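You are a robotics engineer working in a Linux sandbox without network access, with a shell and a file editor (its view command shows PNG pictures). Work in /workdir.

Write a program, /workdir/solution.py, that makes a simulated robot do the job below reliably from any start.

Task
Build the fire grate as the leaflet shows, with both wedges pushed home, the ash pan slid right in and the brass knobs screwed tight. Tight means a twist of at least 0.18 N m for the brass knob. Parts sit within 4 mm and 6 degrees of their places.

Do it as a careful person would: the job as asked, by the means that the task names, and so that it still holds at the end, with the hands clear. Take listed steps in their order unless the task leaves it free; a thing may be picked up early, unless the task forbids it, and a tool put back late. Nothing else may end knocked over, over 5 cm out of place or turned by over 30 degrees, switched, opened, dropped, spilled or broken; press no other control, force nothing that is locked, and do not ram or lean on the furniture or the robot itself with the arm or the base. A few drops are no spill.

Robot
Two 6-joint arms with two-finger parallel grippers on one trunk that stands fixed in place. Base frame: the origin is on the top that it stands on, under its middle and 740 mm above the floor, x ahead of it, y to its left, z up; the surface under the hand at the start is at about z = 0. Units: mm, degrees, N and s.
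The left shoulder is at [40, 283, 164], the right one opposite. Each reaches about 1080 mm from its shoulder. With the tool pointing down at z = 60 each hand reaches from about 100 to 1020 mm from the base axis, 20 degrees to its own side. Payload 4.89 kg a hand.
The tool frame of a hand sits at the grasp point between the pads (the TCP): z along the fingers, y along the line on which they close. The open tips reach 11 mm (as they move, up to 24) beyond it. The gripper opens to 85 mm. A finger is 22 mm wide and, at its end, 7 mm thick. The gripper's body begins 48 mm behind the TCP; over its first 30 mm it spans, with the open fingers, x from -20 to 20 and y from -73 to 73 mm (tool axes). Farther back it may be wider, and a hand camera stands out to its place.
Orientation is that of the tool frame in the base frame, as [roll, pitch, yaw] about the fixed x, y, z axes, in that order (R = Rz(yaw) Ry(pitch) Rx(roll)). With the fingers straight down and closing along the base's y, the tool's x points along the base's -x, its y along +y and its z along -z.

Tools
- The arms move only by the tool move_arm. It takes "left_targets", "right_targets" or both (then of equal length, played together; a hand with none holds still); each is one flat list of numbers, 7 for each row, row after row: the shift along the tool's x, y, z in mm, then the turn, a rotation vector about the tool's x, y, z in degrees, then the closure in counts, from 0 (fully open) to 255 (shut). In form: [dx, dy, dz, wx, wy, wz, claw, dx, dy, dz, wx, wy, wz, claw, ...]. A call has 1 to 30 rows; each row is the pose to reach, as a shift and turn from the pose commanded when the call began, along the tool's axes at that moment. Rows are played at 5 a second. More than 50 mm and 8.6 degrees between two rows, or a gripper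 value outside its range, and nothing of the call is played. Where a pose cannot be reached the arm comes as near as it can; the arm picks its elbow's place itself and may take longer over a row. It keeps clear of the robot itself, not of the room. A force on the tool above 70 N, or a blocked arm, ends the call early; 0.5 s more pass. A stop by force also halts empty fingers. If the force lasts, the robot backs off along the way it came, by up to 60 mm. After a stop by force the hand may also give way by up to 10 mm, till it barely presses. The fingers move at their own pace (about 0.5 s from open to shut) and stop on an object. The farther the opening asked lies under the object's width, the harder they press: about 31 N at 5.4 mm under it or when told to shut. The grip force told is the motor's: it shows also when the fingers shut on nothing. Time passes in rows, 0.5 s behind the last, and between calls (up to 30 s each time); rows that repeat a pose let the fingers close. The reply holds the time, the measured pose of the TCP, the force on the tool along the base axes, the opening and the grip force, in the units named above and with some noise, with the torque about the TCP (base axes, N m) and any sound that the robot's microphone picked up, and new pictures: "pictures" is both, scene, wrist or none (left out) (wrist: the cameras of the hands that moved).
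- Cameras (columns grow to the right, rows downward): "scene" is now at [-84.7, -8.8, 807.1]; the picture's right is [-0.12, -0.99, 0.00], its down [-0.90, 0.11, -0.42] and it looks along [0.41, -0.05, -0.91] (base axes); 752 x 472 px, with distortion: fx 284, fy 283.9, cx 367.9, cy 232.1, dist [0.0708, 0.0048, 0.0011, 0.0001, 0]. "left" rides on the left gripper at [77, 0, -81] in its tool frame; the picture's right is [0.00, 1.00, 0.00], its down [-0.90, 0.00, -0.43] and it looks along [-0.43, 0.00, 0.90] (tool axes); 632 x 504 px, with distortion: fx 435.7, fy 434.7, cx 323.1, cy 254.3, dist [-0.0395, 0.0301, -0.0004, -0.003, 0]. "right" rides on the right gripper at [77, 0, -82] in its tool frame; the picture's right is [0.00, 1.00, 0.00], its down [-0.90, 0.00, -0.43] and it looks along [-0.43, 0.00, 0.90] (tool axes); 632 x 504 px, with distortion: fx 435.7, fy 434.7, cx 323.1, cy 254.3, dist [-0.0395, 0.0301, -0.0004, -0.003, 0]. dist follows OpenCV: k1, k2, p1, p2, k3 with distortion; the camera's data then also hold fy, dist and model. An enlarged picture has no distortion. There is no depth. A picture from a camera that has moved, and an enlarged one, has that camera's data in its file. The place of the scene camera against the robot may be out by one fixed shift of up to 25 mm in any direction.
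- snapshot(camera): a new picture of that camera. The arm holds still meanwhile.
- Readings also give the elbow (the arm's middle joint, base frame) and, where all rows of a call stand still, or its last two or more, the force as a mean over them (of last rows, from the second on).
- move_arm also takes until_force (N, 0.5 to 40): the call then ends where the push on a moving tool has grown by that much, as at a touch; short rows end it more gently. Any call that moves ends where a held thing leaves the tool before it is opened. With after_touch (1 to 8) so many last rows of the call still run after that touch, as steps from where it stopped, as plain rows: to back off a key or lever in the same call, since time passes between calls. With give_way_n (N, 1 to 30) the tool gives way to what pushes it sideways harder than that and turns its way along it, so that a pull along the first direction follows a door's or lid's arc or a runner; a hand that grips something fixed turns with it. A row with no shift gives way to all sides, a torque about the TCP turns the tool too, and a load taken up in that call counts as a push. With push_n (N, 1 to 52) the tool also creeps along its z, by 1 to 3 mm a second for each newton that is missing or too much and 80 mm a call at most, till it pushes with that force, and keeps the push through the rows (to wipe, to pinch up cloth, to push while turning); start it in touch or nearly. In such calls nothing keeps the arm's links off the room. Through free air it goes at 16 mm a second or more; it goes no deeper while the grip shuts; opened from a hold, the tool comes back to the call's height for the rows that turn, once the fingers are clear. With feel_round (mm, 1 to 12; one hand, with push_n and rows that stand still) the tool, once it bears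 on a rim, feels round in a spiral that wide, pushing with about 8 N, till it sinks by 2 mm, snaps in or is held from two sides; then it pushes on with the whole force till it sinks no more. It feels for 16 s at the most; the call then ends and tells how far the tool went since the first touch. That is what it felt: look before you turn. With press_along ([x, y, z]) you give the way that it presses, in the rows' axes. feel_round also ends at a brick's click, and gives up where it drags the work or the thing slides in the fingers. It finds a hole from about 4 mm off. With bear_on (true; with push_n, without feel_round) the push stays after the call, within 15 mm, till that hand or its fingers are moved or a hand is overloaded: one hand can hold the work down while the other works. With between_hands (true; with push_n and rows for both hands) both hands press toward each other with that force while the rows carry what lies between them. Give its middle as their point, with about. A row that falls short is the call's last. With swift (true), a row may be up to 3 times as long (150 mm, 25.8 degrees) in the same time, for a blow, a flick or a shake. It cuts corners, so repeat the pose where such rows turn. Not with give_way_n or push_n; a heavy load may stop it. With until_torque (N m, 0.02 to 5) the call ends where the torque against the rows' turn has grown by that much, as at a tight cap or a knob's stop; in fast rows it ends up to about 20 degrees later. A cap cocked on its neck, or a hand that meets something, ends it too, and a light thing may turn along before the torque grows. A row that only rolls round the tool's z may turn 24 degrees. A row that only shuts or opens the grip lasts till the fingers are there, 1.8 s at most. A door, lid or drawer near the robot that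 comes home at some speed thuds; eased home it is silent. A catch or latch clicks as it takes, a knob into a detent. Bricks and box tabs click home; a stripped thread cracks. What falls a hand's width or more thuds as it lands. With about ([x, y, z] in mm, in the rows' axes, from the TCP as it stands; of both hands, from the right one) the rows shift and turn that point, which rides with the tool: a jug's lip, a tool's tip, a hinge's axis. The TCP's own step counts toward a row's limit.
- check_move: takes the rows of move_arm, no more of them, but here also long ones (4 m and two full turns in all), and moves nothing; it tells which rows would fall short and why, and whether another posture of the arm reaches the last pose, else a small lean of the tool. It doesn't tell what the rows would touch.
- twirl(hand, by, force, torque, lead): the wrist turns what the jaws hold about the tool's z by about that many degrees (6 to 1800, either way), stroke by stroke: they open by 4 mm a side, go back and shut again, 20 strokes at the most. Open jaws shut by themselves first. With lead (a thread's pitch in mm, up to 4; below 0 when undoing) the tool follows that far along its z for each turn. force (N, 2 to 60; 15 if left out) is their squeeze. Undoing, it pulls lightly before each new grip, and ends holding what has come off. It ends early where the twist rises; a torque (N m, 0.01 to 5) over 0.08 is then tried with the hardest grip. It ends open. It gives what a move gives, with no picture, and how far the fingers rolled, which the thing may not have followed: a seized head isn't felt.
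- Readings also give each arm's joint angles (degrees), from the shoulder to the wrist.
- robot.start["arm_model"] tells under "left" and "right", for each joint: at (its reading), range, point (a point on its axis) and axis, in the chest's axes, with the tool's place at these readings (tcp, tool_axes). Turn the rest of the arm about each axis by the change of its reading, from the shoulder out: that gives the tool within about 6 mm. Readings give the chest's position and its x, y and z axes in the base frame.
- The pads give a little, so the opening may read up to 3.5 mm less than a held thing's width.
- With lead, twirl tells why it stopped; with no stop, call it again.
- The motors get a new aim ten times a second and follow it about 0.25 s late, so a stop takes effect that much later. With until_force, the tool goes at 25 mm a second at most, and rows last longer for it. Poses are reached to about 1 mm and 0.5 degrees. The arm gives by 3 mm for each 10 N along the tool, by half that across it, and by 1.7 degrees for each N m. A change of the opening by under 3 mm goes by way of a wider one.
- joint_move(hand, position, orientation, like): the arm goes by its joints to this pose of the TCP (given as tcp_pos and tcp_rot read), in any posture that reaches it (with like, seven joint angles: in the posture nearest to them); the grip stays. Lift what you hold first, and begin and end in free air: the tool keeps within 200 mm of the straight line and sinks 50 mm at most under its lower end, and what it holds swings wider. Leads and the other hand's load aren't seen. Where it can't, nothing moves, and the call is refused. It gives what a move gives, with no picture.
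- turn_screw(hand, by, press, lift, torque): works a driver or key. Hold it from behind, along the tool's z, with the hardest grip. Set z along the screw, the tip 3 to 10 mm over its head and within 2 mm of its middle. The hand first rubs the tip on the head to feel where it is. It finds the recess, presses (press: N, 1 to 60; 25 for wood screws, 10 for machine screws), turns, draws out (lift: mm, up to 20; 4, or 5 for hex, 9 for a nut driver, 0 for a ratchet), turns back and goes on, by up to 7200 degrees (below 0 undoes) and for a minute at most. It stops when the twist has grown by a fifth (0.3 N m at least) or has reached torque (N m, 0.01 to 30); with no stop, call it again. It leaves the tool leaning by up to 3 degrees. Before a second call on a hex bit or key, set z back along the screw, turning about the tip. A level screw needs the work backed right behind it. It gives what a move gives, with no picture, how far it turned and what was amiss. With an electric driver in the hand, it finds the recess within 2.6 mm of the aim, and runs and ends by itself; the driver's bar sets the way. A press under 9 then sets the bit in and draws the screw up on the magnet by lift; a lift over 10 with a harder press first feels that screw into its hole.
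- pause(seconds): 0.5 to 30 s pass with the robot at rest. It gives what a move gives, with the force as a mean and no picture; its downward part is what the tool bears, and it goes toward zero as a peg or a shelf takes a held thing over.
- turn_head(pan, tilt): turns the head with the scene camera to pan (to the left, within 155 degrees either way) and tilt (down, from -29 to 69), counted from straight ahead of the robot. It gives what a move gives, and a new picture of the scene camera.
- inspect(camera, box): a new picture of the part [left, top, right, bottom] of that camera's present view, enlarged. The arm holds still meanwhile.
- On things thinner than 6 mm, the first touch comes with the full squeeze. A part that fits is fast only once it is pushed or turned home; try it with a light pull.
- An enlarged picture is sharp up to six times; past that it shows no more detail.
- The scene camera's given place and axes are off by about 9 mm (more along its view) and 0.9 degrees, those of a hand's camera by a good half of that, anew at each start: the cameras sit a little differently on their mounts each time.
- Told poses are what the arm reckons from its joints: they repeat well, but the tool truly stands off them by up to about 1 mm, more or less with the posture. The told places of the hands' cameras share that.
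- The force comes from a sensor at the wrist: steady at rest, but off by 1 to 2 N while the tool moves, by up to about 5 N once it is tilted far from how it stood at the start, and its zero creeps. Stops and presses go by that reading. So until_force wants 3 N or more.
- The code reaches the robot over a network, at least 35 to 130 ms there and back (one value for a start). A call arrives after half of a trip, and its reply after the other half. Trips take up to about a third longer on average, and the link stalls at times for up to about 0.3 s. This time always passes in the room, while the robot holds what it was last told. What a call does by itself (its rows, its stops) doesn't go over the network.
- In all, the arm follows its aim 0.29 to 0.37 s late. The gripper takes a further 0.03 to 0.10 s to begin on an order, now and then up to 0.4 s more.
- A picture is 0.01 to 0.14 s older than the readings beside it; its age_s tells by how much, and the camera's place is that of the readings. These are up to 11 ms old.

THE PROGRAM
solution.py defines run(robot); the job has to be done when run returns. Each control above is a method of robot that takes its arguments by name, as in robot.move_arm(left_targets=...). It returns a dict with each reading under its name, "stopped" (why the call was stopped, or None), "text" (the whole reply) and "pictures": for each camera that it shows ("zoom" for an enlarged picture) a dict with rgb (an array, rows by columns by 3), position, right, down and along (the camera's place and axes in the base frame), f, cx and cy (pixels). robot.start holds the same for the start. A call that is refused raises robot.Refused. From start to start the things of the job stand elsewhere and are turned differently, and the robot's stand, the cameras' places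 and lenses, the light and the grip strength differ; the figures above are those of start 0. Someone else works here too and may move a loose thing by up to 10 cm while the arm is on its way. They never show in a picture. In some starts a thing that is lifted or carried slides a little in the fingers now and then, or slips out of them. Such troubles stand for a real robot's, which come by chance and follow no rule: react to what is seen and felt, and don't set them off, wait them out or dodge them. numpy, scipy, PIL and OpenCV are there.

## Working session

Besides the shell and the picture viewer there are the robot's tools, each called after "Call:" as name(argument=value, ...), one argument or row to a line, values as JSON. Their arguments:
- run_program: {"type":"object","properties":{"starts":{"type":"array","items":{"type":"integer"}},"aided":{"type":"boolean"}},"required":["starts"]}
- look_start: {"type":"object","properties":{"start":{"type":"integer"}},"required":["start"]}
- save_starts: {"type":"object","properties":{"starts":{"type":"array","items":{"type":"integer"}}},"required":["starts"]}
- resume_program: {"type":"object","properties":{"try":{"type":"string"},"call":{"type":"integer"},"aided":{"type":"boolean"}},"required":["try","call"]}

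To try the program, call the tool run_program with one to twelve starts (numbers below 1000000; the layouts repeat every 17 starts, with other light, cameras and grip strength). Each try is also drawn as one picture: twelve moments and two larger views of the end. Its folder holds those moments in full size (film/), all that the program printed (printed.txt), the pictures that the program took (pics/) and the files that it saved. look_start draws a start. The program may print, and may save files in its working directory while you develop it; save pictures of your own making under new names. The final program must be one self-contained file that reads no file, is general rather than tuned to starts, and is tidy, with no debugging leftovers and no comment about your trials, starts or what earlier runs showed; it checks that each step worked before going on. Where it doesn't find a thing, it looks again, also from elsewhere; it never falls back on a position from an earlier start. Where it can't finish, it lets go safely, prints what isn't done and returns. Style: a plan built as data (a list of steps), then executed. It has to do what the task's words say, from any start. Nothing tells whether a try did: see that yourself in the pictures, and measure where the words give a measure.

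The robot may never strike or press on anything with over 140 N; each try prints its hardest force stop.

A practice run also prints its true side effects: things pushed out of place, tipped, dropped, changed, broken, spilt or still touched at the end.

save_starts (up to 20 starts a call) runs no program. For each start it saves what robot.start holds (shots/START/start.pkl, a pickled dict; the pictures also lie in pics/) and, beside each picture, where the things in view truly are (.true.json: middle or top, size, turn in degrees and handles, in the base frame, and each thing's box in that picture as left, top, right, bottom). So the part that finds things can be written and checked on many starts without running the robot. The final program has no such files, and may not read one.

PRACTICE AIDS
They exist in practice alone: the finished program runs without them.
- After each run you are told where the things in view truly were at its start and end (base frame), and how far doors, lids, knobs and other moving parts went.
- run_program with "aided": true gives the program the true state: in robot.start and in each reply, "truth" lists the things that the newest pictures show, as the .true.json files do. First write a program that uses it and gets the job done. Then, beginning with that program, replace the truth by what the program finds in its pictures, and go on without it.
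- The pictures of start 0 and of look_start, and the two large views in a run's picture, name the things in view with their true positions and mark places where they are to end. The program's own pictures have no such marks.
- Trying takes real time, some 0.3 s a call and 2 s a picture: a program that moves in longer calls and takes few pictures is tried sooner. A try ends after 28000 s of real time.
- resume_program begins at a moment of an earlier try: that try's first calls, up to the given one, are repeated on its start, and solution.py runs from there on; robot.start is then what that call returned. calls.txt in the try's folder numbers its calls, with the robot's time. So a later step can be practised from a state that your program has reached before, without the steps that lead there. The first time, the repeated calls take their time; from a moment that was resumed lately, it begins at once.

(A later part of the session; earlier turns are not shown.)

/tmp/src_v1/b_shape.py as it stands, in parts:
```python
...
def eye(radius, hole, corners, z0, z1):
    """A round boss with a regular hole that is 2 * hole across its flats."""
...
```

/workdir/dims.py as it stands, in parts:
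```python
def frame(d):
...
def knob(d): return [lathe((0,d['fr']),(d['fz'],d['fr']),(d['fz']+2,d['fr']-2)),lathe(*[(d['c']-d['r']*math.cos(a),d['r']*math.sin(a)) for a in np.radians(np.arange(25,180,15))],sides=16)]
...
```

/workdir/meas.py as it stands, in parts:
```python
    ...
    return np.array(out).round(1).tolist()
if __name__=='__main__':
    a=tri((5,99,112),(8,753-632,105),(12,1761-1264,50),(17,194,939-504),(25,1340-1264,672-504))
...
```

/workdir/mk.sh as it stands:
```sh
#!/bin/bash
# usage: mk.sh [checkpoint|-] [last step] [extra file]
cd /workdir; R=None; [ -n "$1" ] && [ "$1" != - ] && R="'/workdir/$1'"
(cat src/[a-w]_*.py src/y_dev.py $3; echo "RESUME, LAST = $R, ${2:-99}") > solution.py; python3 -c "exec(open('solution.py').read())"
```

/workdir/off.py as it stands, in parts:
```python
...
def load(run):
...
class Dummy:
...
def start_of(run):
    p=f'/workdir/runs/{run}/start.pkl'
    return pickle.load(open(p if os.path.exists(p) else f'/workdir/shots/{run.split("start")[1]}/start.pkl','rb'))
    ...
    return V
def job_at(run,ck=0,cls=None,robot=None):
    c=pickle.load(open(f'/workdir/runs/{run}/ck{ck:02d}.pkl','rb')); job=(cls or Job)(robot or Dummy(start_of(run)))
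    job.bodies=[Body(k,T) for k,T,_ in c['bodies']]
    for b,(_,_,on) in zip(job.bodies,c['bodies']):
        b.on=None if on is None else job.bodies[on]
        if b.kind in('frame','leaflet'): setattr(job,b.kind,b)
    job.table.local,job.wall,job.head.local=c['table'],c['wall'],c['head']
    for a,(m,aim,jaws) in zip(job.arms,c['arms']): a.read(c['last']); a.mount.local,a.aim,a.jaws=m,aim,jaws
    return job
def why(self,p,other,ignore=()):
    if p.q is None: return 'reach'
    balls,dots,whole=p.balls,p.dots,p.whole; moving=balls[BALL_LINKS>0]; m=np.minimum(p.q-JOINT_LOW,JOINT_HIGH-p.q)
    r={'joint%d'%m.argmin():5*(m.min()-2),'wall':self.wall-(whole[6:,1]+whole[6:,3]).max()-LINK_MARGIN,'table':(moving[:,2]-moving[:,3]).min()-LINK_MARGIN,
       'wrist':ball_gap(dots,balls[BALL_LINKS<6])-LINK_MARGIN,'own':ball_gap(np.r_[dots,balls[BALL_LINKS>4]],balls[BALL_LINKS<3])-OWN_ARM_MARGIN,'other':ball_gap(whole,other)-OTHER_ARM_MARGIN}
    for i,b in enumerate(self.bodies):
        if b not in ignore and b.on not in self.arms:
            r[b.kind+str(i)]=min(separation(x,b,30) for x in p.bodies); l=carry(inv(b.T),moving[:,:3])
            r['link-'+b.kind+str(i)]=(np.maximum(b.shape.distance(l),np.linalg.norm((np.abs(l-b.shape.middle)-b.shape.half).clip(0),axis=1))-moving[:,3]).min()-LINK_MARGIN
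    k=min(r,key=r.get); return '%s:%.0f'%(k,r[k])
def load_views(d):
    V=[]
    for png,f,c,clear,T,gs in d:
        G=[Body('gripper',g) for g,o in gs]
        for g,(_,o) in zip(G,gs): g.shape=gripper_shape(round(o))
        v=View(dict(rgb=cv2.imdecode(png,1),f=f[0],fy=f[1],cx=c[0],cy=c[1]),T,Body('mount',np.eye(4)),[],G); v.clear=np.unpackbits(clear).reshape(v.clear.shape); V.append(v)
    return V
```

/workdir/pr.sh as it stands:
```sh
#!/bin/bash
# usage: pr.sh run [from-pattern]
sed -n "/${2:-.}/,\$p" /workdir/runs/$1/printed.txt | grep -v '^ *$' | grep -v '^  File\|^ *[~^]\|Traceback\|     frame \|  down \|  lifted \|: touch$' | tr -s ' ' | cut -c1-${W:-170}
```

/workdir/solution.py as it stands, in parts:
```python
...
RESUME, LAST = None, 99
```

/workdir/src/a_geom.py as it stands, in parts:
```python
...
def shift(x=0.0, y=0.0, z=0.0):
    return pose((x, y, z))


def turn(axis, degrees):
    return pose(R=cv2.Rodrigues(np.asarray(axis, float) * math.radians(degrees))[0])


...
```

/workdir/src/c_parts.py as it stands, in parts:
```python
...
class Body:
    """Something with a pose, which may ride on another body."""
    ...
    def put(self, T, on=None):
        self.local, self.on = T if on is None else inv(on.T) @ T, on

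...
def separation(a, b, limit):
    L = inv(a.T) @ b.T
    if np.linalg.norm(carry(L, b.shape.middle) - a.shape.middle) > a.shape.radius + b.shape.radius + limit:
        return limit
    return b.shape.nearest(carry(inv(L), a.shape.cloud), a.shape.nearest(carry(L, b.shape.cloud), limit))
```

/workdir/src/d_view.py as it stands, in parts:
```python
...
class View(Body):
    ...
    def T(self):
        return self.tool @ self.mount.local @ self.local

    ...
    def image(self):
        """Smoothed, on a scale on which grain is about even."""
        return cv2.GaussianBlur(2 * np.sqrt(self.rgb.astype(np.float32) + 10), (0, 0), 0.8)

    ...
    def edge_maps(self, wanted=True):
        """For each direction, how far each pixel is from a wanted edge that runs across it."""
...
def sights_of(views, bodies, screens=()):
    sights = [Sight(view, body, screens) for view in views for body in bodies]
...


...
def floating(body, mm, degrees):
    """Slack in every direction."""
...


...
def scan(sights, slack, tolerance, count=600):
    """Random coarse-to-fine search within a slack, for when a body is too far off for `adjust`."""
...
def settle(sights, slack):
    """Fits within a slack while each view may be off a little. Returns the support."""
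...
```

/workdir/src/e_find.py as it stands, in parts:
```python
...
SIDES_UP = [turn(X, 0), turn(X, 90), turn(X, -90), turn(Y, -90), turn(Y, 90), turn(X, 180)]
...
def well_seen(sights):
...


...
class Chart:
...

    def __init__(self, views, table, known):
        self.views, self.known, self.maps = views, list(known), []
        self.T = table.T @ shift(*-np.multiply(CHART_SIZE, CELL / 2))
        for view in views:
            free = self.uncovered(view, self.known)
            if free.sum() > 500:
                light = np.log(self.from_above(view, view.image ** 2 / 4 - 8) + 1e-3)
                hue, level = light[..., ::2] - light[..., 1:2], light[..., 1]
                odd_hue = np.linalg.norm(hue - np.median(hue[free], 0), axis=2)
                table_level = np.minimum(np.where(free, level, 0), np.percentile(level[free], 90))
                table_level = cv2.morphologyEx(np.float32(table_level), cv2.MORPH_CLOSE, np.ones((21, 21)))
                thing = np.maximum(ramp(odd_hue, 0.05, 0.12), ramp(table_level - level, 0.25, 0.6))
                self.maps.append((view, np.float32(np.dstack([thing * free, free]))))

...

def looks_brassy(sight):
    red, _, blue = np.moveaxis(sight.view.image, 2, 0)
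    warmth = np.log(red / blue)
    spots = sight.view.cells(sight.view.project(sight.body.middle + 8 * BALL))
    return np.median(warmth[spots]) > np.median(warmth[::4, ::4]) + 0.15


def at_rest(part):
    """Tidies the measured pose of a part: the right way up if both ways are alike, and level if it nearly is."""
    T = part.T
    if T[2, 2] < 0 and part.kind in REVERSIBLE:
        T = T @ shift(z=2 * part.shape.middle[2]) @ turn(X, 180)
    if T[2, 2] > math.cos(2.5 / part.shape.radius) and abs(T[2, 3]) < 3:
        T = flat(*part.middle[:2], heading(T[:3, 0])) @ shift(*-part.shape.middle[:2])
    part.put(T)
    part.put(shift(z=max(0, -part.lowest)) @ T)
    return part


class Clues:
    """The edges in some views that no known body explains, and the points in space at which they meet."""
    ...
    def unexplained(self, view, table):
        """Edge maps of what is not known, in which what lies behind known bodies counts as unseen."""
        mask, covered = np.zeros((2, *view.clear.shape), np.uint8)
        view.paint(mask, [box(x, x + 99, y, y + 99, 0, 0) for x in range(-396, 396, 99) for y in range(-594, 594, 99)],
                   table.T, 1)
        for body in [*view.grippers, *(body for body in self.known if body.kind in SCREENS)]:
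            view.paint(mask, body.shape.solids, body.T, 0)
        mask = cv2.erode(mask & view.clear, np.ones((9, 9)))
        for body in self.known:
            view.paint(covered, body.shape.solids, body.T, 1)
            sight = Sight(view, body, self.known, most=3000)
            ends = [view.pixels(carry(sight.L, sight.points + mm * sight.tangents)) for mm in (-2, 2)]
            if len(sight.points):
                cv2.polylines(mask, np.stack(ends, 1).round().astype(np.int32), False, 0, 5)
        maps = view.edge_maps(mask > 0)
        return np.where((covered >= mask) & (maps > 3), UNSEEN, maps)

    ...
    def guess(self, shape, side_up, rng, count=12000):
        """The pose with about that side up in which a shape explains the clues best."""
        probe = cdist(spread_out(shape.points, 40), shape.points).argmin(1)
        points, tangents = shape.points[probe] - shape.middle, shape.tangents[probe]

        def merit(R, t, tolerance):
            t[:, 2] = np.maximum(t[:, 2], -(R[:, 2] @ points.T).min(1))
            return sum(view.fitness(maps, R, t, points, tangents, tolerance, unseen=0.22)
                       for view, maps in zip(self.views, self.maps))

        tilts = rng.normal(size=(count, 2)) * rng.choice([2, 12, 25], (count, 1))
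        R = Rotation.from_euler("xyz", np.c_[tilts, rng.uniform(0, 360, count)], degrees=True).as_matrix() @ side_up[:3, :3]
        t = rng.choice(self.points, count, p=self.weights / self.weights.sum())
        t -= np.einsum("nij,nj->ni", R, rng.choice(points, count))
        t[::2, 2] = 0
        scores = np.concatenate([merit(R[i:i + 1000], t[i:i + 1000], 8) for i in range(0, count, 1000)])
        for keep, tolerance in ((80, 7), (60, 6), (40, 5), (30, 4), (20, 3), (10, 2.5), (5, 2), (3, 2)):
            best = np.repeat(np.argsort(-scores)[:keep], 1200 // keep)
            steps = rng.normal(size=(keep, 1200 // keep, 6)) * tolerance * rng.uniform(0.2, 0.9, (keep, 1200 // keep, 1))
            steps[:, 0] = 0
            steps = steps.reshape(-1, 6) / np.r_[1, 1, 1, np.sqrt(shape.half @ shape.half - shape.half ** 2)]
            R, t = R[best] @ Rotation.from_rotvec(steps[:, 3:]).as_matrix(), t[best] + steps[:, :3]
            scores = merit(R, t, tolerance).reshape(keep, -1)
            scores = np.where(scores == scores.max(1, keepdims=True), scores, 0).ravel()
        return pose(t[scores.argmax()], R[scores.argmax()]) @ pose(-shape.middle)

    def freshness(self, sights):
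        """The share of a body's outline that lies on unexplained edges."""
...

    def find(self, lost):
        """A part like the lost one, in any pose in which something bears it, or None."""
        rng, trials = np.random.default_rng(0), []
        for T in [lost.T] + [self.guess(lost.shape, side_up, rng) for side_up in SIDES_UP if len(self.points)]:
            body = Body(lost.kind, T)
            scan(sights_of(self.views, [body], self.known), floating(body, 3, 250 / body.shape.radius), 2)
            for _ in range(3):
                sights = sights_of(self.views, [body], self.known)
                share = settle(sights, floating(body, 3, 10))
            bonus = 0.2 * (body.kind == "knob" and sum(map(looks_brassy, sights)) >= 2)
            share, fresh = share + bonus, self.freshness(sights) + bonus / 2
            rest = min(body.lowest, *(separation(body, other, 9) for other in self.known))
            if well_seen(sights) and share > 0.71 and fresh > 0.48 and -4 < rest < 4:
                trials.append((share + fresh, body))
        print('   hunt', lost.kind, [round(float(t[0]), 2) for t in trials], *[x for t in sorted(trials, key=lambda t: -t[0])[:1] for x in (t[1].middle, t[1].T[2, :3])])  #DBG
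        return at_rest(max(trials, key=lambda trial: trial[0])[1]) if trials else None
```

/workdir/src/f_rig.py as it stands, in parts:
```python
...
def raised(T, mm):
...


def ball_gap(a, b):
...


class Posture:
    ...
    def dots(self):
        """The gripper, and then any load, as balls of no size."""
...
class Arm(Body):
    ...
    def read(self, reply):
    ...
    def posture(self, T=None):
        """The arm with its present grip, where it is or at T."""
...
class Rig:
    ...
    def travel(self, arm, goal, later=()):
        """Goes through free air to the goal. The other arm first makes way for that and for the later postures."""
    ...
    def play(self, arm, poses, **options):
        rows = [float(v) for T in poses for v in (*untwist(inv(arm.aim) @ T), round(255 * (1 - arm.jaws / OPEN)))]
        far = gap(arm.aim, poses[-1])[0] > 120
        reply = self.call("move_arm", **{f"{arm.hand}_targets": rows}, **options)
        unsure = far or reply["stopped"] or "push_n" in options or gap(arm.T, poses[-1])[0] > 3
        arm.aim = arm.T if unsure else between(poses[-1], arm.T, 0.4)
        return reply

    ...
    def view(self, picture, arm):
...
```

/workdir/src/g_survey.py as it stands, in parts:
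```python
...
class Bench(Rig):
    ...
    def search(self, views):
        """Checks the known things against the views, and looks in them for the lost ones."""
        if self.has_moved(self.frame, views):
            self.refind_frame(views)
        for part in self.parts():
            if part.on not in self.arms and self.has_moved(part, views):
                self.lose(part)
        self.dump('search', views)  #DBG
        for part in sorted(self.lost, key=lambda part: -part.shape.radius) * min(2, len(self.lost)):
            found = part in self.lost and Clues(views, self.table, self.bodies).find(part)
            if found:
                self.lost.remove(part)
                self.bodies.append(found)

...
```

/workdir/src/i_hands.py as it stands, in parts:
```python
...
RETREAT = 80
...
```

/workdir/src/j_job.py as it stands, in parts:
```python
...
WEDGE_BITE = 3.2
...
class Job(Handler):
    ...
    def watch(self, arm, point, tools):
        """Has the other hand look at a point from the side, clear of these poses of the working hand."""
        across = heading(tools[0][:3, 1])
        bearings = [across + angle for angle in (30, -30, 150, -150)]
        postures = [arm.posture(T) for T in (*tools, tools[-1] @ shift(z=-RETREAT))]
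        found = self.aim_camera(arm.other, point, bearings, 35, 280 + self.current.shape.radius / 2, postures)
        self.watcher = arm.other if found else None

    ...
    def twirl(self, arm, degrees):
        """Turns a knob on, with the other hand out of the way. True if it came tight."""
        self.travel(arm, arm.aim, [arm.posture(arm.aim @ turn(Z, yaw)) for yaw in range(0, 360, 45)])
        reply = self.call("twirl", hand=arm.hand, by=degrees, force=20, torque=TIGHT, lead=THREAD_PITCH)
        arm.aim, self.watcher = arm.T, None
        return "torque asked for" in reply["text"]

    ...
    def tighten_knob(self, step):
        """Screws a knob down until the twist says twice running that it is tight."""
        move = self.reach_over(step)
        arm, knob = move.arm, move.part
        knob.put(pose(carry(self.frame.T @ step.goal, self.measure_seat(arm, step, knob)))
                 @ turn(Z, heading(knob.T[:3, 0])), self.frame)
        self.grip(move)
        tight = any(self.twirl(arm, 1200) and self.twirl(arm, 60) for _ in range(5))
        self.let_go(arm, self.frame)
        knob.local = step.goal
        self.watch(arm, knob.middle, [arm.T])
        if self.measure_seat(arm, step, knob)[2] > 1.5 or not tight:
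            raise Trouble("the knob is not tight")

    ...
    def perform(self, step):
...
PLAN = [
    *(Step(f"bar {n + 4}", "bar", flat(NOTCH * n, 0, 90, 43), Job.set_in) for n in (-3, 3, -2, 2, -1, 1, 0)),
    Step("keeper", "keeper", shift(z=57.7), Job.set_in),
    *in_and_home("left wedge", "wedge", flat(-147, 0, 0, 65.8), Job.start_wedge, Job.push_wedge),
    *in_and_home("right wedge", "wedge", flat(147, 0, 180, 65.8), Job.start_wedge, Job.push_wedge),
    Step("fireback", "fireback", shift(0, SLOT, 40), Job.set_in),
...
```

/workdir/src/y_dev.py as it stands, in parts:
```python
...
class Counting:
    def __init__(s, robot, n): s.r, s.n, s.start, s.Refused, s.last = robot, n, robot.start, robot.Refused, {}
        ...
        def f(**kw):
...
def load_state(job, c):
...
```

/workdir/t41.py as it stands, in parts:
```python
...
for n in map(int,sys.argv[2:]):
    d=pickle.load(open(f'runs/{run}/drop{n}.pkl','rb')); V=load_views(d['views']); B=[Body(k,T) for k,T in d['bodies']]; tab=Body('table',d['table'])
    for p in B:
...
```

```bash
cd /workdir && python3 - <<'EOF'
p='/workdir/src/e_find.py'; s=open(p).read()
i=s.index("def looks_brassy"); j=s.index("def at_rest")
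s=s[:i]+'''def near_brass(view):
    warmth = np.log(view.image[..., 0] / view.image[..., 2])
    return cv2.dilate(np.uint8(warmth > np.median(warmth) + 0.15), np.ones((7, 7)))


'''+s[j:]
s=s.replace('''    def __init__(self, views, table, known):
        self.views, self.known = views, list(known)
        self.maps = [self.unexplained''','''    def __init__(self, views, table, known, brass=False):
        self.views, self.known, self.brass = views, list(known), brass
        self.maps = [self.unexplained''')
s=s.replace("maps = view.edge_maps(mask > 0)","maps = view.edge_maps((mask & near_brass(view) if self.brass else mask) > 0)")
i=s.index("    def find(self, lost):")
s=s[:i]+'''    def merit(self, body):
        """Fits a body, and tells how well the views bear it out; 0 if they don't, or if nothing carries it."""
        scan(sights_of(self.views, [body], self.known), floating(body, 3, 250 / body.shape.radius), 2)
        for _ in range(3):
            sights = sights_of(self.views, [body], self.known)
            share = settle(sights, floating(body, 3, 10)) + 0.2 * self.brass
        fresh = self.freshness(sights) + 0.1 * self.brass
        rest = min(body.lowest, *(separation(body, other, 9) for other in self.known))
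        return (share + fresh) * (well_seen(sights) and share > 0.71 and fresh > 0.48 and abs(rest) < 4.5)

    def find(self, lost):
        """A part like the lost one, in any pose, or None."""
        rng = np.random.default_rng(0)
        for _ in range(3):
            poses = [lost.T] + [self.guess(lost.shape, side_up, rng) for side_up in SIDES_UP if self.weights.any()]
            merits = {body: self.merit(body) for body in (Body(lost.kind, T) for T in poses)}
            best = max(merits, key=merits.get)
            if merits[best]:
                print('   found', lost.kind, round(merits[best], 2), best.middle, best.T[2, :3])  #DBG
                return at_rest(best)
            self.weights[cdist(self.points, [body.middle for body in merits]).min(1) < 35] = 0
        print('   not found', lost.kind)  #DBG
        return None
'''
s=s.replace("        def merit(R, t, tolerance):","        def score(R, t, tolerance):").replace("[merit(R[i:i + 1000]","[score(R[i:i + 1000]").replace("scores = merit(R, t, tolerance)","scores = score(R, t, tolerance)")
open(p,'w').write(s)
p='/workdir/src/g_survey.py'; s=open(p).read()
s=s.replace("Clues(views, self.table, self.bodies).find(part)",'Clues(views, self.table, self.bodies, part.kind == "knob").find(part)')
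open(p,'w').write(s)
p='/workdir/off.py'; s=open(p).read()
i=s.index("def job_at"); j=s.index("def why")
s=s[:i]+'''RESUME,LAST=None,99
exec(compile(open('/workdir/src/y_dev.py').read(),'y_dev','exec')); np.set_printoptions(precision=1)
def job_at(run,ck=0,cls=None,robot=None):
    c=pickle.load(open(f'/workdir/runs/{run}/ck{ck if isinstance(ck,str) else "%02d"%ck}.pkl','rb')); job=(cls or Job)(robot or Dummy(start_of(run)),PLAN)
    load_state(job,c); return job
'''+s[j:]
s=s.replace("balls,dots,whole=p.balls,p.dots,p.whole","balls,dots,whole=p.balls,np.vstack(p.dots),p.whole").replace("'own':ball_gap(np.r_[dots,","'own':ball_gap(np.r_[p.dots[0],")
open(p,'w').write(s)
EOF
cat > t40.py <<'EOF'
from off import *
run=sys.argv[1]
for n in map(int,sys.argv[2:]):
    d=pickle.load(open(f'runs/{run}/drop{n}.pkl','rb')); V=load_views(d['views']); B=[Body(k,T) for k,T in d['bodies']]; tab=Body('table',d['table'])
    t=time.time(); b=Clues(V,tab,B,d['kind']=='knob').find(Body(d['kind'],shift(300,0,100)))
    if b:
        for k in ('wedge','knob'): Clues(V,tab,B+[b],k=='knob').find(Body(k,shift(300,0,100)))
EOF
python3 t40.py 014_start12 0 1 2 3 4 5 6 7 8 9 | grep -v "not found"
cat > sim.py <<'EOF'
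"""Kinematic dry run of the planner: python3 sim.py [-v] run..."""
from off import *
import traceback
VERB='-v' in sys.argv
class Dry(Job):
    rows=0; calls=0
    def note(s,*a): pass
    say=dump=refit_part=search_around=note
    def tell(s,m):
        s.moves.append('%s%s%.0f'%(m.part.kind[:2],m.arm.hand[0].upper(),m.cost))
        if VERB: Rig.tell(s,m)
    def call(s,name,**kw): return dict(stopped='tight',text='torque asked for')
    def play(s,arm,poses,**o):
        s.rows+=len(poses); s.calls+=1; arm.local=arm.aim=poses[-1]
        arm.opening=np.array(float(arm.jaws or getattr(arm,'width',0))); return dict(stopped=None,text='')
    def grip(s,m):
        m.arm.width=m.grasp.width; super().grip(m)
    def release(s,arm): super().release(arm); arm.width=0
    def snap(s,*a): return None
    zoom=measure_grip=close_views=snap
    def lean_of_posts(s,*a): return np.eye(4)
    def watch(s,*a): super().watch(*a); s.moves[-1]+='' if s.watcher else '!'
    def let_go(s,arm,on=None):
        if on: arm.held.put(s.frame.T@s.step.goal,on); s.release(arm)
        else: super().let_go(arm)
    def touch(s,arm,goal,f,step=3):
        if step==4: goal=raised(goal,3)
        return super().touch(arm,goal,f,step)
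    def measure_seat(s,arm,step,part): return np.array([WEDGE_BITE,0,0])
def go(run,job=None,first=0,last=99):
    job=job or job_at(run,0,Dry); job.moves=[]; t=time.time()
    for st in PLAN[first:last]:
        job.step=st
        try: job.perform(st)
        except Exception as e:
            job.moves.append('FAIL %s: %r @%s'%(st.name,e,'/'.join('%s:%d'%(f.name,f.lineno) for f in traceback.extract_tb(e.__traceback__)[1:]))); break
    print(run,'%.0fs rows %d'%(time.time()-t,job.rows),*job.moves,flush=True); return job
if __name__=='__main__':
    for run in sys.argv[1:]:
        if run!='-v': go(run)
EOF
(python3 sim.py 010_start1 010_start2 010_start3 & python3 sim.py 010_start5 010_start10 010_start12; wait)
```

```text
   found wedge 1.65 [376.8  18.8   5.3] [-0.1 -1.  -0. ]
   found knob 1.79 [ 273.9 -179.9   12.3] [ 0.4 -0.9  0.3]
   found post 1.74 [243.9  25.    9.3] [-0.5 -0.8  0.1]
   found bar 1.55 [285.   32.   38.9] [ 0.4 -0.8  0.3]
   found plain rail 1.76 [ 225.2 -231.3   14.7] [-0. -0.  1.]
   found bar 1.79 [297.7 337.4  19.2] [-0. -0.  1.]
   found wedge 1.85 [223.8 111.5   9.4] [0. 0. 1.]
   found keeper 1.49 [431.8  32.2  52.3] [ 0.3  0.4 -0.9]
   found knob 1.48 [415.1  47.   14.8] [ 0.   0.6 -0.8]
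   found fireback 1.77 [357. 350.  17.] [-0.2 -1.  -0. ]
     lean [0. 0.] 0.0
     lean [0. 0.] 0.0
     lean [0. 0.] 0.0
010_start5 24s rows 2428 baL2 baL2 baL1 baR2 baL2 baR3 baL3 keL3 weL1 weL1 weL1 weR1 fiR1 paL1 poR1 poR1 plL2 twL3 knL1 FAIL left knob in: Trouble('there is no clear way for the left arm') @perform:297/start_knob:274/twirl:178/travel:176
     lean [0. 0.] 0.0
     lean [0. 0.] 0.0
     lean [0. 0.] 0.0
010_start1 26s rows 2396 baR2 baR2 baL2 baL2 baL3 baL3 baR3 keL3 weL1 weL1 weR1 weR1 fiR1 paL1 poR1 poR1 plL3 twR4 knR1 FAIL left knob in: Trouble('there is no clear way for the right arm') @perform:297/start_knob:274/twirl:178/travel:176
     lean [0. 0.] 0.0
     lean [0. 0.] 0.0
     lean [0. 0.] 0.0
010_start2 19s rows 2457 baR2 baR2 baL1 baL2 baL2 baL2 baL5 keR2 weL1 weL1 weR2 weR1 fiR1 paL1 poR1 poR1 plL2 twL3 knL1 FAIL left knob in: Trouble('there is no clear way for the left arm') @perform:297/start_knob:274/twirl:178/travel:176
     lean [0. 0.] 0.0
     lean [0. 0.] 0.0
     lean [0. 0.] 0.0
010_start10 28s rows 2395 baL2 baR2 baL2 baR2 baR3 baL4 baL7 keR4 weL1 weL1 weR2 weR1 fiR1 paL1 poR1 poR1 plR2 twL3 knL1 FAIL left knob in: Trouble('there is no clear way for the left arm') @perform:297/start_knob:274/twirl:178/travel:176
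     lean [0. 0.] 0.0
     lean [0. 0.] 0.0
     lean [0. 0.] 0.0
010_start12 21s rows 2482 baL2 baR2 baL2 baL2 baR3 baL2 baR3 keR2 weL2 weL1 weR4 weR1 fiR1 paL1 poR1 poR1 plL2 twL3 knL1 FAIL left knob in: Trouble('there is no clear way for the left arm') @perform:297/start_knob:274/twirl:178/travel:176
     lean [0. 0.] 0.0
     lean [0. 0.] 0.0
     lean [0. 0.] 0.0
010_start3 29s rows 2464 baR2 baR2 baL1 baR2 baR2 baR2 baR3 keL3 weR1 weL1 weR2 weR1 fiR1 paL1 poR1 poR1 plL5 twR4 knR1 FAIL left knob in: Trouble('there is no clear way for the right arm') @perform:297/start_knob:274/twirl:178/travel:176
```

```bash
cd /workdir && python3 - <<'EOF'
p='/workdir/src/j_job.py'; s=open(p).read()
s=s.replace('''        postures = [arm.posture(T) for T in (*tools, tools[-1] @ shift(z=-RETREAT))]
''','''        twirled = [tools[-1] @ turn(Z, yaw) for yaw in range(45, 360, 45) if self.current.kind == "knob"]
        postures = [arm.posture(T) for T in (*tools, *twirled, tools[-1] @ shift(z=-RETREAT))]
''')
s=s.replace('''        """Turns a knob on, with the other hand out of the way. True if it came tight."""
        self.travel(arm, arm.aim, [arm.posture(arm.aim @ turn(Z, yaw)) for yaw in range(0, 360, 45)])
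''','''        """Screws a knob on by so many degrees at most. True if it came tight."""
''').replace("arm.aim, self.watcher = arm.T, None","arm.aim = arm.T").replace('''        self.watch(arm, knob.middle, [arm.T])
''','')
open(p,'w').write(s)
EOF
python3 sim.py 010_start2 | grep -v lean; ./mk.sh
```

```text
010_start2 22s rows 2828 baR2 baR2 baL1 baL2 baL2 baL2 baL5 keR2 weL1 weL1 weR2 weR1 fiR1 paL1 poR1 poR1 plL2 twL3 knL1 knL1 knR1 knL1
```

Call:
run_program(
  starts=[0,3,4,14],
  aided=true,
)

```text
start 0: the program ran to its end; ended at 1577 s after 720 calls; force stops 0; side effects: none; picture: runs/015_start0/film.png
truly, at the start (base frame, mm): grate frame middle [371.0, 14.0, 44.0], turned 89.0 degrees; grate bar middle [270.0, 440.0, 20.0], turned -8.0 degrees; grate bar middle [49.0, 177.0, 20.0], turned -97.0 degrees; grate bar middle [418.0, 313.0, 20.0], turned 84.0 degrees; grate bar middle [233.0, 321.0, 20.0], turned 7.0 degrees; grate bar middle [252.0, 275.0, 20.0], turned 5.0 degrees; grate bar middle [294.0, 207.0, 20.0], turned 2.0 degrees; grate bar middle [285.0, 172.0, 20.0], turned 0.0 degrees; flat keeper middle [318.0, -391.0, 4.0], turned 99.0 degrees; bright wedge middle [486.0, -166.0, 9.0], turned -20.0 degrees; front post middle [445.0, -356.0, 69.0], turned -90.0 degrees; bright wedge middle [389.0, -322.0, 9.0], turned -78.0 degrees; front post middle [445.0, -414.0, 69.0], turned -90.0 degrees; plain rail middle [173.0, -18.0, 6.0], turned -91.0 degrees; twisted rail middle [132.0, -250.0, 6.0], turned 14.0 degrees; arched fireback middle [515.0, -310.0, 54.0], turned -90.0 degrees
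truly, at the end (base frame, mm): grate frame middle [371.0, 14.0, 44.0], turned 89.0 degrees; grate bar middle [367.0, 76.0, 63.0], turned -1.0 degrees; grate bar middle [365.0, -17.0, 63.0], turned -1.0 degrees; grate bar middle [365.0, -48.0, 63.0], turned -2.0 degrees; grate bar middle [364.0, -79.0, 63.0], turned -1.0 degrees; grate bar middle [368.0, 107.0, 63.0], turned -1.0 degrees; grate bar middle [366.0, 14.0, 63.0], turned -1.0 degrees; grate bar middle [367.0, 45.0, 63.0], turned -1.0 degrees; flat keeper middle [366.0, 14.0, 62.0], turned 89.0 degrees; bright wedge middle [369.0, 136.0, 75.0], turned 88.0 degrees; front post middle [445.0, -356.0, 69.0], turned -90.0 degrees; bright wedge middle [363.0, -108.0, 75.0], turned -92.0 degrees; front post middle [445.0, -414.0, 69.0], turned -90.0 degrees; plain rail middle [173.0, -18.0, 6.0], turned -91.0 degrees; twisted rail middle [132.0, -250.0, 6.0], turned 14.0 degrees; arched fireback middle [515.0, -306.0, 54.0], turned -90.0 degrees

start 3: the program ran to its end; ended at 1361 s after 688 calls; force stops 0; side effects: none; picture: runs/015_start3/film.png
truly, at the start (base frame, mm): grate frame middle [409.0, -27.0, 44.0], turned -87.0 degrees; grate bar middle [293.0, 332.0, 20.0], turned -2.0 degrees; grate bar middle [117.0, 264.0, 20.0], turned -178.0 degrees; grate bar middle [284.0, 422.0, 20.0], turned 146.0 degrees; grate bar middle [323.0, 250.0, 20.0], turned -9.0 degrees; grate bar middle [224.0, -28.0, 20.0], turned -61.0 degrees; grate bar middle [263.0, 175.0, 20.0], turned 12.0 degrees; grate bar middle [126.0, 85.0, 20.0], turned 166.0 degrees; flat keeper middle [303.0, -384.0, 4.0], turned -89.0 degrees; bright wedge middle [421.0, -286.0, 9.0], turned 88.0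 degrees; front post middle [445.0, -406.0, 69.0], turned -90.0 degrees; bright wedge middle [390.0, -378.0, 9.0], turned 137.0 degrees; front post middle [445.0, -464.0, 69.0], turned -90.0 degrees; plain rail middle [199.0, -363.0, 6.0], turned -82.0 degrees; twisted rail middle [76.0, -221.0, 6.0], turned -95.0 degrees; arched fireback middle [515.0, -360.0, 54.0], turned -90.0 degrees
truly, at the end (base frame, mm): grate frame middle [409.0, -27.0, 44.0], turned -87.0 degrees; grate bar middle [419.0, -120.0, 63.0], turned 3.0 degrees; grate bar middle [414.0, -27.0, 63.0], turned -177.0 degrees; grate bar middle [416.0, -58.0, 63.0], turned -177.0 degrees; grate bar middle [411.0, 36.0, 63.0], turned 3.0 degrees; grate bar middle [417.0, -89.0, 63.0], turned 3.0 degrees; grate bar middle [410.0, 66.0, 63.0], turned 3.0 degrees; grate bar middle [413.0, 5.0, 63.0], turned -177.0 degrees; flat keeper middle [415.0, -26.0, 62.0], turned -87.0 degrees; bright wedge middle [421.0, -150.0, 75.0], turned -87.0 degrees; front post middle [323.0, -153.0, 83.0], turned -177.0 degrees; bright wedge middle [408.0, 96.0, 75.0], turned 92.0 degrees; front post middle [311.0, 90.0, 83.0], turned -87.0 degrees; plain rail middle [318.0, -32.0, 86.0], turned -87.0 degrees; twisted rail middle [318.0, -32.0, 132.0], turned 93.0 degrees; arched fireback middle [507.0, -22.0, 86.0], turned -87.0 degrees

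start 4: the program ran to its end; ended at 1538 s after 699 calls; force stops 0; side effects: none; picture: runs/015_start4/film.png
truly, at the start (base frame, mm): grate frame middle [323.0, -69.0, 44.0], turned 9.0 degrees; grate bar middle [240.0, 467.0, 20.0], turned -171.0 degrees; grate bar middle [95.0, 303.0, 20.0], turned -178.0 degrees; grate bar middle [232.0, 124.0, 20.0], turned 176.0 degrees; grate bar middle [222.0, 255.0, 20.0], turned 2.0 degrees; grate bar middle [287.0, 211.0, 20.0], turned 7.0 degrees; grate bar middle [266.0, 172.0, 20.0], turned -1.0 degrees; grate bar middle [462.0, 138.0, 20.0], turned 17.0 degrees; flat keeper middle [317.0, -488.0, 4.0], turned 98.0 degrees; bright wedge middle [346.0, -294.0, 9.0], turned -113.0 degrees; front post middle [445.0, -406.0, 69.0], turned -90.0 degrees; bright wedge middle [397.0, -382.0, 9.0], turned -97.0 degrees; front post middle [445.0, -464.0, 69.0], turned -90.0 degrees; plain rail middle [260.0, -370.0, 6.0], turned -90.0 degrees; twisted rail middle [185.0, -382.0, 6.0], turned -85.0 degrees; arched fireback middle [515.0, -360.0, 54.0], turned -90.0 degrees
truly, at the end (base frame, mm): grate frame middle [323.0, -69.0, 44.0], turned 9.0 degrees; grate bar middle [353.0, -59.0, 63.0], turned 99.0 degrees; grate bar middle [323.0, -64.0, 63.0], turned 99.0 degrees; grate bar middle [292.0, -69.0, 63.0], turned 98.0 degrees; grate bar middle [231.0, -78.0, 63.0], turned -81.0 degrees; grate bar middle [415.0, -49.0, 63.0], turned 99.0 degrees; grate bar middle [384.0, -55.0, 63.0], turned -81.0 degrees; grate bar middle [261.0, -73.0, 63.0], turned -81.0 degrees; flat keeper middle [322.0, -64.0, 62.0], turned -171.0 degrees; bright wedge middle [201.0, -82.0, 75.0], turned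 -171.0 degrees; front post middle [217.0, -178.0, 83.0], turned 9.0 degrees; bright wedge middle [444.0, -46.0, 75.0], turned 9.0 degrees; front post middle [458.0, -141.0, 83.0], turned 9.0 degrees; plain rail middle [337.0, -160.0, 86.0], turned 9.0 degrees; twisted rail middle [185.0, -382.0, 6.0], turned -85.0 degrees; arched fireback middle [308.0, 29.0, 86.0], turned 9.0 degrees

start 14: the program ran to its end; ended at 1201 s after 585 calls; force stops 0; side effects: none; picture: runs/015_start14/film.png
truly, at the start (base frame, mm): grate frame middle [418.0, 50.0, 44.0], turned -87.0 degrees; grate bar middle [303.0, 547.0, 20.0], turned -166.0 degrees; grate bar middle [359.0, 469.0, 20.0], turned 21.0 degrees; grate bar middle [271.0, 326.0, 20.0], turned 86.0 degrees; grate bar middle [364.0, 292.0, 20.0], turned 84.0 degrees; grate bar middle [208.0, 283.0, 20.0], turned -104.0 degrees; grate bar middle [127.0, 203.0, 20.0], turned 71.0 degrees; grate bar middle [173.0, 36.0, 20.0], turned 152.0 degrees; flat keeper middle [459.0, -447.0, 4.0], turned 179.0 degrees; bright wedge middle [434.0, -188.0, 9.0], turned -2.0 degrees; front post middle [445.0, -306.0, 69.0], turned -90.0 degrees; bright wedge middle [371.0, -298.0, 9.0], turned -89.0 degrees; front post middle [445.0, -364.0, 69.0], turned -90.0 degrees; plain rail middle [253.0, -283.0, 6.0], turned -90.0 degrees; twisted rail middle [153.0, -167.0, 6.0], turned 93.0 degrees; arched fireback middle [515.0, -260.0, 54.0], turned -90.0 degrees
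truly, at the end (base frame, mm): grate frame middle [418.0, 50.0, 44.0], turned -87.0 degrees; grate bar middle [428.0, -43.0, 63.0], turned -177.0 degrees; grate bar middle [423.0, 50.0, 63.0], turned -177.0 degrees; grate bar middle [422.0, 81.0, 63.0], turned 3.0 degrees; grate bar middle [419.0, 112.0, 63.0], turned 3.0 degrees; grate bar middle [418.0, 143.0, 63.0], turned -177.0 degrees; grate bar middle [424.0, 19.0, 63.0], turned -177.0 degrees; grate bar middle [426.0, -12.0, 63.0], turned -177.0 degrees; flat keeper middle [423.0, 49.0, 62.0], turned -87.0 degrees; bright wedge middle [416.0, 173.0, 75.0], turned 93.0 degrees; front post middle [445.0, -306.0, 69.0], turned -90.0 degrees; bright wedge middle [430.0, -73.0, 75.0], turned -87.0 degrees; front post middle [445.0, -364.0, 69.0], turned -90.0 degrees; plain rail middle [253.0, -283.0, 6.0], turned -90.0 degrees; twisted rail middle [153.0, -167.0, 6.0], turned 93.0 degrees; arched fireback middle [515.0, -257.0, 54.0], turned -90.0 degrees
```

```bash
cd /workdir; cat > tr.sh <<'EOF'
#!/bin/bash
# troubles of runs: tr.sh 015
for d in /workdir/runs/$1*; do echo "== $(basename $d)"; awk '/^CK/{ck=$0; next} /Trouble|@|found|doubt|BUG|Error|Not done|built|undone|heard|left the tool/{if(ck){print ck; ck=""}; print}' $d/printed.txt | tr -s ' ' | sed 's/; the commanded pose is now the measured one//' | cut -c1-${W:-170} | head -${N:-30}; done
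EOF
chmod +x tr.sh; N=22 ./tr.sh 015
```

```text
== 015_start0
CK 03 bar 6 call 120 t 227.5 cpu 20
 [128] stopped in row 8 (left hand): the held thing left the tool
Trouble: the left arm ended 67 mm short (stopped in row 8 (left hand): the held thing left the tool)
 @ 128 perform/set_in/lower/fetch/travel/follow 
CK 03_128 bar 6 call 128 t 246.4 cpu 22
 doubt bar [ 49. 178. 20.] 0.85 3.3
 found bar 1.94 [307.4 265.7 5.9] [-0. -1. 0.]
CK 06 bar 4 call 208 t 408.0 cpu 37
Trouble: the left arm ended 31 mm short (stopped in row 6 (left hand): the arm was blocked (forearm on something outside))
 @ 227 perform/set_in/lower/fetch/pick_up/hand_over/release/follow 
CK 10 right wedge in call 339 t 668.6 cpu 49
Trouble: the wedge does not go in
 @ 354 perform/start_wedge 
CK 10_354 right wedge in call 354 t 698.6 cpu 50
 doubt pan [575. 316. 13.] 0.81 3.3
CK 12 fireback call 426 t 834.6 cpu 55
 [433] hardest press of base, trunk or arm so far: 67 N stopped in row 7 (right hand): the held thing left the tool
Trouble: the right arm ended 0 mm short (stopped in row 7 (right hand): the held thing left the tool)
 @ 433 perform/set_in/lower/fetch/pick_up/take/follow 
CK 12_433 fireback call 433 t 850.6 cpu 55
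 not found fireback
 not found fireback
== 015_start14
CK 01 bar 7 call 79 t 153.6 cpu 14
 [87] stopped in row 8 (left hand): the held thing left the tool
Trouble: the left arm ended 410 mm short (stopped in row 8 (left hand): the held thing left the tool)
 @ 87 perform/set_in/lower/fetch/travel/follow 
CK 01_87 bar 7 call 87 t 171.0 cpu 15
 found bar 1.91 [334. 485.8 6.3] [ 0. -1. -0.]
CK 12 fireback call 396 t 736.2 cpu 47
 [402] stopped in row 7 (right hand): the held thing left the tool
Trouble: the right arm ended 0 mm short (stopped in row 7 (right hand): the held thing left the tool)
 @ 402 perform/set_in/lower/fetch/pick_up/take/follow 
CK 12_402 fireback call 402 t 746.6 cpu 47
 doubt twisted rail [ 153. -167. 6.] 0.95 3.4
 not found fireback
 found fireback 1.39 [423. 61.1 6.3] [0. 1. 0.1]
Trouble: no hand can bring the fireback to its place
 @ 482 perform/set_in/lower/fetch 
CK 12_482 fireback call 482 t 937.4 cpu 64
Trouble: no hand can bring the fireback to its place
 @ 498 perform/set_in/lower/fetch 
CK 12_498 fireback call 498 t 978.3 cpu 66
 doubt plain rail [ 253. -282. 6.] 0.99 3.8
 doubt twisted rail [ 153. -167. 6.] 0.85 4.3
== 015_start3
CK 18 twisted rail call 478 t 857.7 cpu 54
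Trouble: the right arm ended 75 mm short (no stop was told)
 @ 502 perform/set_in/let_go/release/follow 
CK 18_502 twisted rail call 502 t 898.7 cpu 55
 doubt twisted rail [319. -32. 129.] 0.25 1.0
 found twisted rail 1.7 [249. -24. 55.3] [ 0.4 -0.9 -0. ]
Trouble: the right arm ended 42 mm short (no stop was told)
 @ 539 perform/set_in/lower/fetch/pick_up/hand_over/release/follow 
CK 18_539 twisted rail call 539 t 983.6 cpu 63
 doubt fireback [507. -22. 86.] 0.68 6.1
 not found fireback
 found fireback 1.38 [474.2 -3.5 6.6] [-0. 1. -0.2]
CK 12 fireback call 603 t 1134.9 cpu 79
Trouble: no hand can bring the fireback to its place
 @ 603 perform/set_in/lower/fetch 
CK 12_603 fireback call 603 t 1134.9 cpu 80
 doubt fireback [474. -4. 11.] 0.56 2.9
Trouble: no hand can bring the fireback to its place
 @ 619 perform/set_in/lower/fetch 
CK 12_619 fireback call 619 t 1174.5 cpu 82
 doubt fireback [474. -4. 11.] 0.56 2.5
Trouble: no hand can bring the fireback to its place
== 015_start4
CK 06 bar 4 call 185 t 361.3 cpu 28
Trouble: the right arm ended 15 mm short (no stop was told)
 @ 189 perform/set_in/lower/fetch/pick_up/take/grip/follow 
CK 06_189 bar 4 call 189 t 371.3 cpu 29
Trouble: the fingers met something on their way to the bar
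 @ 211 perform/set_in/lower/fetch/pick_up/take/grip 
CK 06_211 bar 4 call 211 t 429.6 cpu 33
Trouble: the right arm ended 23 mm short (no stop was told)
 @ 231 perform/set_in/lower/fetch/pick_up/take/grip/follow 
CK 18 twisted rail call 516 t 1054.2 cpu 66
Trouble: the left arm ended 9 mm short (no stop was told)
 @ 520 perform/set_in/lower/fetch/pick_up/take/grip/follow 
CK 18_520 twisted rail call 520 t 1065.0 cpu 66
Trouble: the left arm ended 13 mm short (no stop was told)
 @ 544 perform/set_in/lower/fetch/pick_up/take/grip/follow 
CK 18_544 twisted rail call 544 t 1128.8 cpu 69
Trouble: the left arm ended 10 mm short (no stop was told)
 @ 568 perform/set_in/lower/fetch/pick_up/take/grip/follow 
CK 18_568 twisted rail call 568 t 1193.4 cpu 72
Trouble: the left arm ended 18 mm short (no stop was told)
 @ 595 perform/set_in/lower/fetch/pick_up/take/grip/follow 
CK 18_595 twisted rail call 595 t 1263.3 cpu 74
```

```bash
cd /workdir && ./pr.sh 015_start0 "^CK 06" | head -14; ./pr.sh 015_start0 "^CK 08" | head -64
```

```text
CK 06 bar 4 call 208 t 408.0 cpu 37
 move bar [297. 249. 6.] left at [ 33. -20.4 7.3] z [ 0. 1. -0.] open 36.6 cost 2.7
 look 211 0.93 [-1.1 0. 0.2 -0. -0.1 0. ]
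 move bar [296. 249. 66.] right at [-23. 0. 28.6] z [ 0. 0. -1.] open 33.8 cost 2.3
 grip 222 [0.92, 0.87] [ 0.3 0.2 1.1 0.1 -0.2 0.3]
 [227] the left forearm leant on something, up to 33 N stopped in row 6 (left hand): the arm was blocked (forearm on something outside); the commanded pose is now the mea
Trouble: the left arm ended 31 mm short (stopped in row 6 (left hand): the arm was blocked (forearm on something outside); the commanded pose is now the measured one)
 @ 227 perform/set_in/lower/fetch/pick_up/hand_over/release/follow 
CK 06_227 bar 4 call 227 t 448.6 cpu 39
 [229] the left forearm leant on something, up to 70 N hardest press of base, trunk or arm so far: 67 N stopped in row 7 (left hand): the arm was blocked (forearm on some
 [230] hardest press of base, trunk or arm so far: 67 N
 [231] hardest press of base, trunk or arm so far: 67 N
 [232] hardest press of base, trunk or arm so far: 67 N
 [233] hardest press of base, trunk or arm so far: 67 N
CK 08 left wedge in call 300 t 600.1 cpu 47
 move wedge [ 393. -344. 0.] right at [ 3.1 0. 28.1] z [-0.3 0. -1. ] open 27.4 cost 3.7
 [301] hardest press of base, trunk or arm so far: 67 N
 [302] hardest press of base, trunk or arm so far: 67 N
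 look 303 0.9 [ 0.3 0.2 0. 0. 0. -1.3]
 [304] hardest press of base, trunk or arm so far: 67 N
 [305] hardest press of base, trunk or arm so far: 67 N
 [306] hardest press of base, trunk or arm so far: 67 N
 [307] hardest press of base, trunk or arm so far: 67 N
 [308] hardest press of base, trunk or arm so far: 67 N
 [309] hardest press of base, trunk or arm so far: 67 N
 [310] hardest press of base, trunk or arm so far: 67 N
 grip 313 [0.92, 0.9] [-0.6 0.1 -0.6 -0. -0.1 -0.2]
 [314] hardest press of base, trunk or arm so far: 67 N
 [315] hardest press of base, trunk or arm so far: 67 N
 [316] hardest press of base, trunk or arm so far: 67 N
 [317] hardest press of base, trunk or arm so far: 67 N
 [318] hardest press of base, trunk or arm so far: 67 N
 [319] hardest press of base, trunk or arm so far: 67 N
 [320] hardest press of base, trunk or arm so far: 67 N
 [321] hardest press of base, trunk or arm so far: 67 N
 [322] hardest press of base, trunk or arm so far: 67 N
 [323] hardest press of base, trunk or arm so far: 67 N
 crept 323 13.2 13.4 False F [-0.1 -0.2 -0.8] M [-3. -3. 2.] w 13.9
 [324] hardest press of base, trunk or arm so far: 67 N
 [325] hardest press of base, trunk or arm so far: 67 N
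 [326] hardest press of base, trunk or arm so far: 67 N
 seat 329 0.94 [ 3.7 -0.1 0.2 0.5 -0.1 -0.5]
 [330] hardest press of base, trunk or arm so far: 67 N
 [331] hardest press of base, trunk or arm so far: 67 N
CK 09 left wedge home call 331 t 653.5 cpu 49
 move wedge [ 362. -130. 66.] right at [-2. 0. 27.6] z [ 0. 0. -1.] open 35.4 cost 1.7
 [332] hardest press of base, trunk or arm so far: 67 N
 [333] hardest press of base, trunk or arm so far: 67 N
 [334] hardest press of base, trunk or arm so far: 67 N
 seat 337 0.91 [ 3.6 0.1 0.1 0.9 -0.4 -0.6]
 [338] hardest press of base, trunk or arm so far: 67 N
 [339] hardest press of base, trunk or arm so far: 67 N
CK 10 right wedge in call 339 t 668.6 cpu 49
 move wedge [ 506. -174. 0.] right at [ 3.1 0. 28.1] z [-0.3 0. -1. ] open 35.4 cost 3.4
 [340] hardest press of base, trunk or arm so far: 67 N
 look 341 0.92 [ 0.3 -0.7 0. 0. 0. -0.2]
 [342] hardest press of base, trunk or arm so far: 67 N
 [343] hardest press of base, trunk or arm so far: 67 N
 [344] hardest press of base, trunk or arm so far: 67 N
 [345] hardest press of base, trunk or arm so far: 67 N
 [346] hardest press of base, trunk or arm so far: 67 N
 [347] hardest press of base, trunk or arm so far: 67 N
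 [348] hardest press of base, trunk or arm so far: 67 N
 grip 351 [0.87, 0.86] [ 0.1 0.4 -0.2 0.2 0.4 0.3]
 [352] hardest press of base, trunk or arm so far: 67 N
 [354] hardest press of base, trunk or arm so far: 67 N
Trouble: the wedge does not go in
 @ 354 perform/start_wedge 
CK 10_354 right wedge in call 354 t 698.6 cpu 50
 [355] hardest press of base, trunk or arm so far: 67 N
 [356] hardest press of base, trunk or arm so far: 67 N
 [357] hardest press of base, trunk or arm so far: 67 N
 [358] hardest press of base, trunk or arm so far: 67 N
 [360] hardest press of base, trunk or arm so far: 67 N
 [361] hardest press of base, trunk or arm so far: 67 N
 [362] hardest press of base, trunk or arm so far: 67 N
 [363] hardest press of base, trunk or arm so far: 67 N
 [364] hardest press of base, trunk or arm so far: 67 N
```

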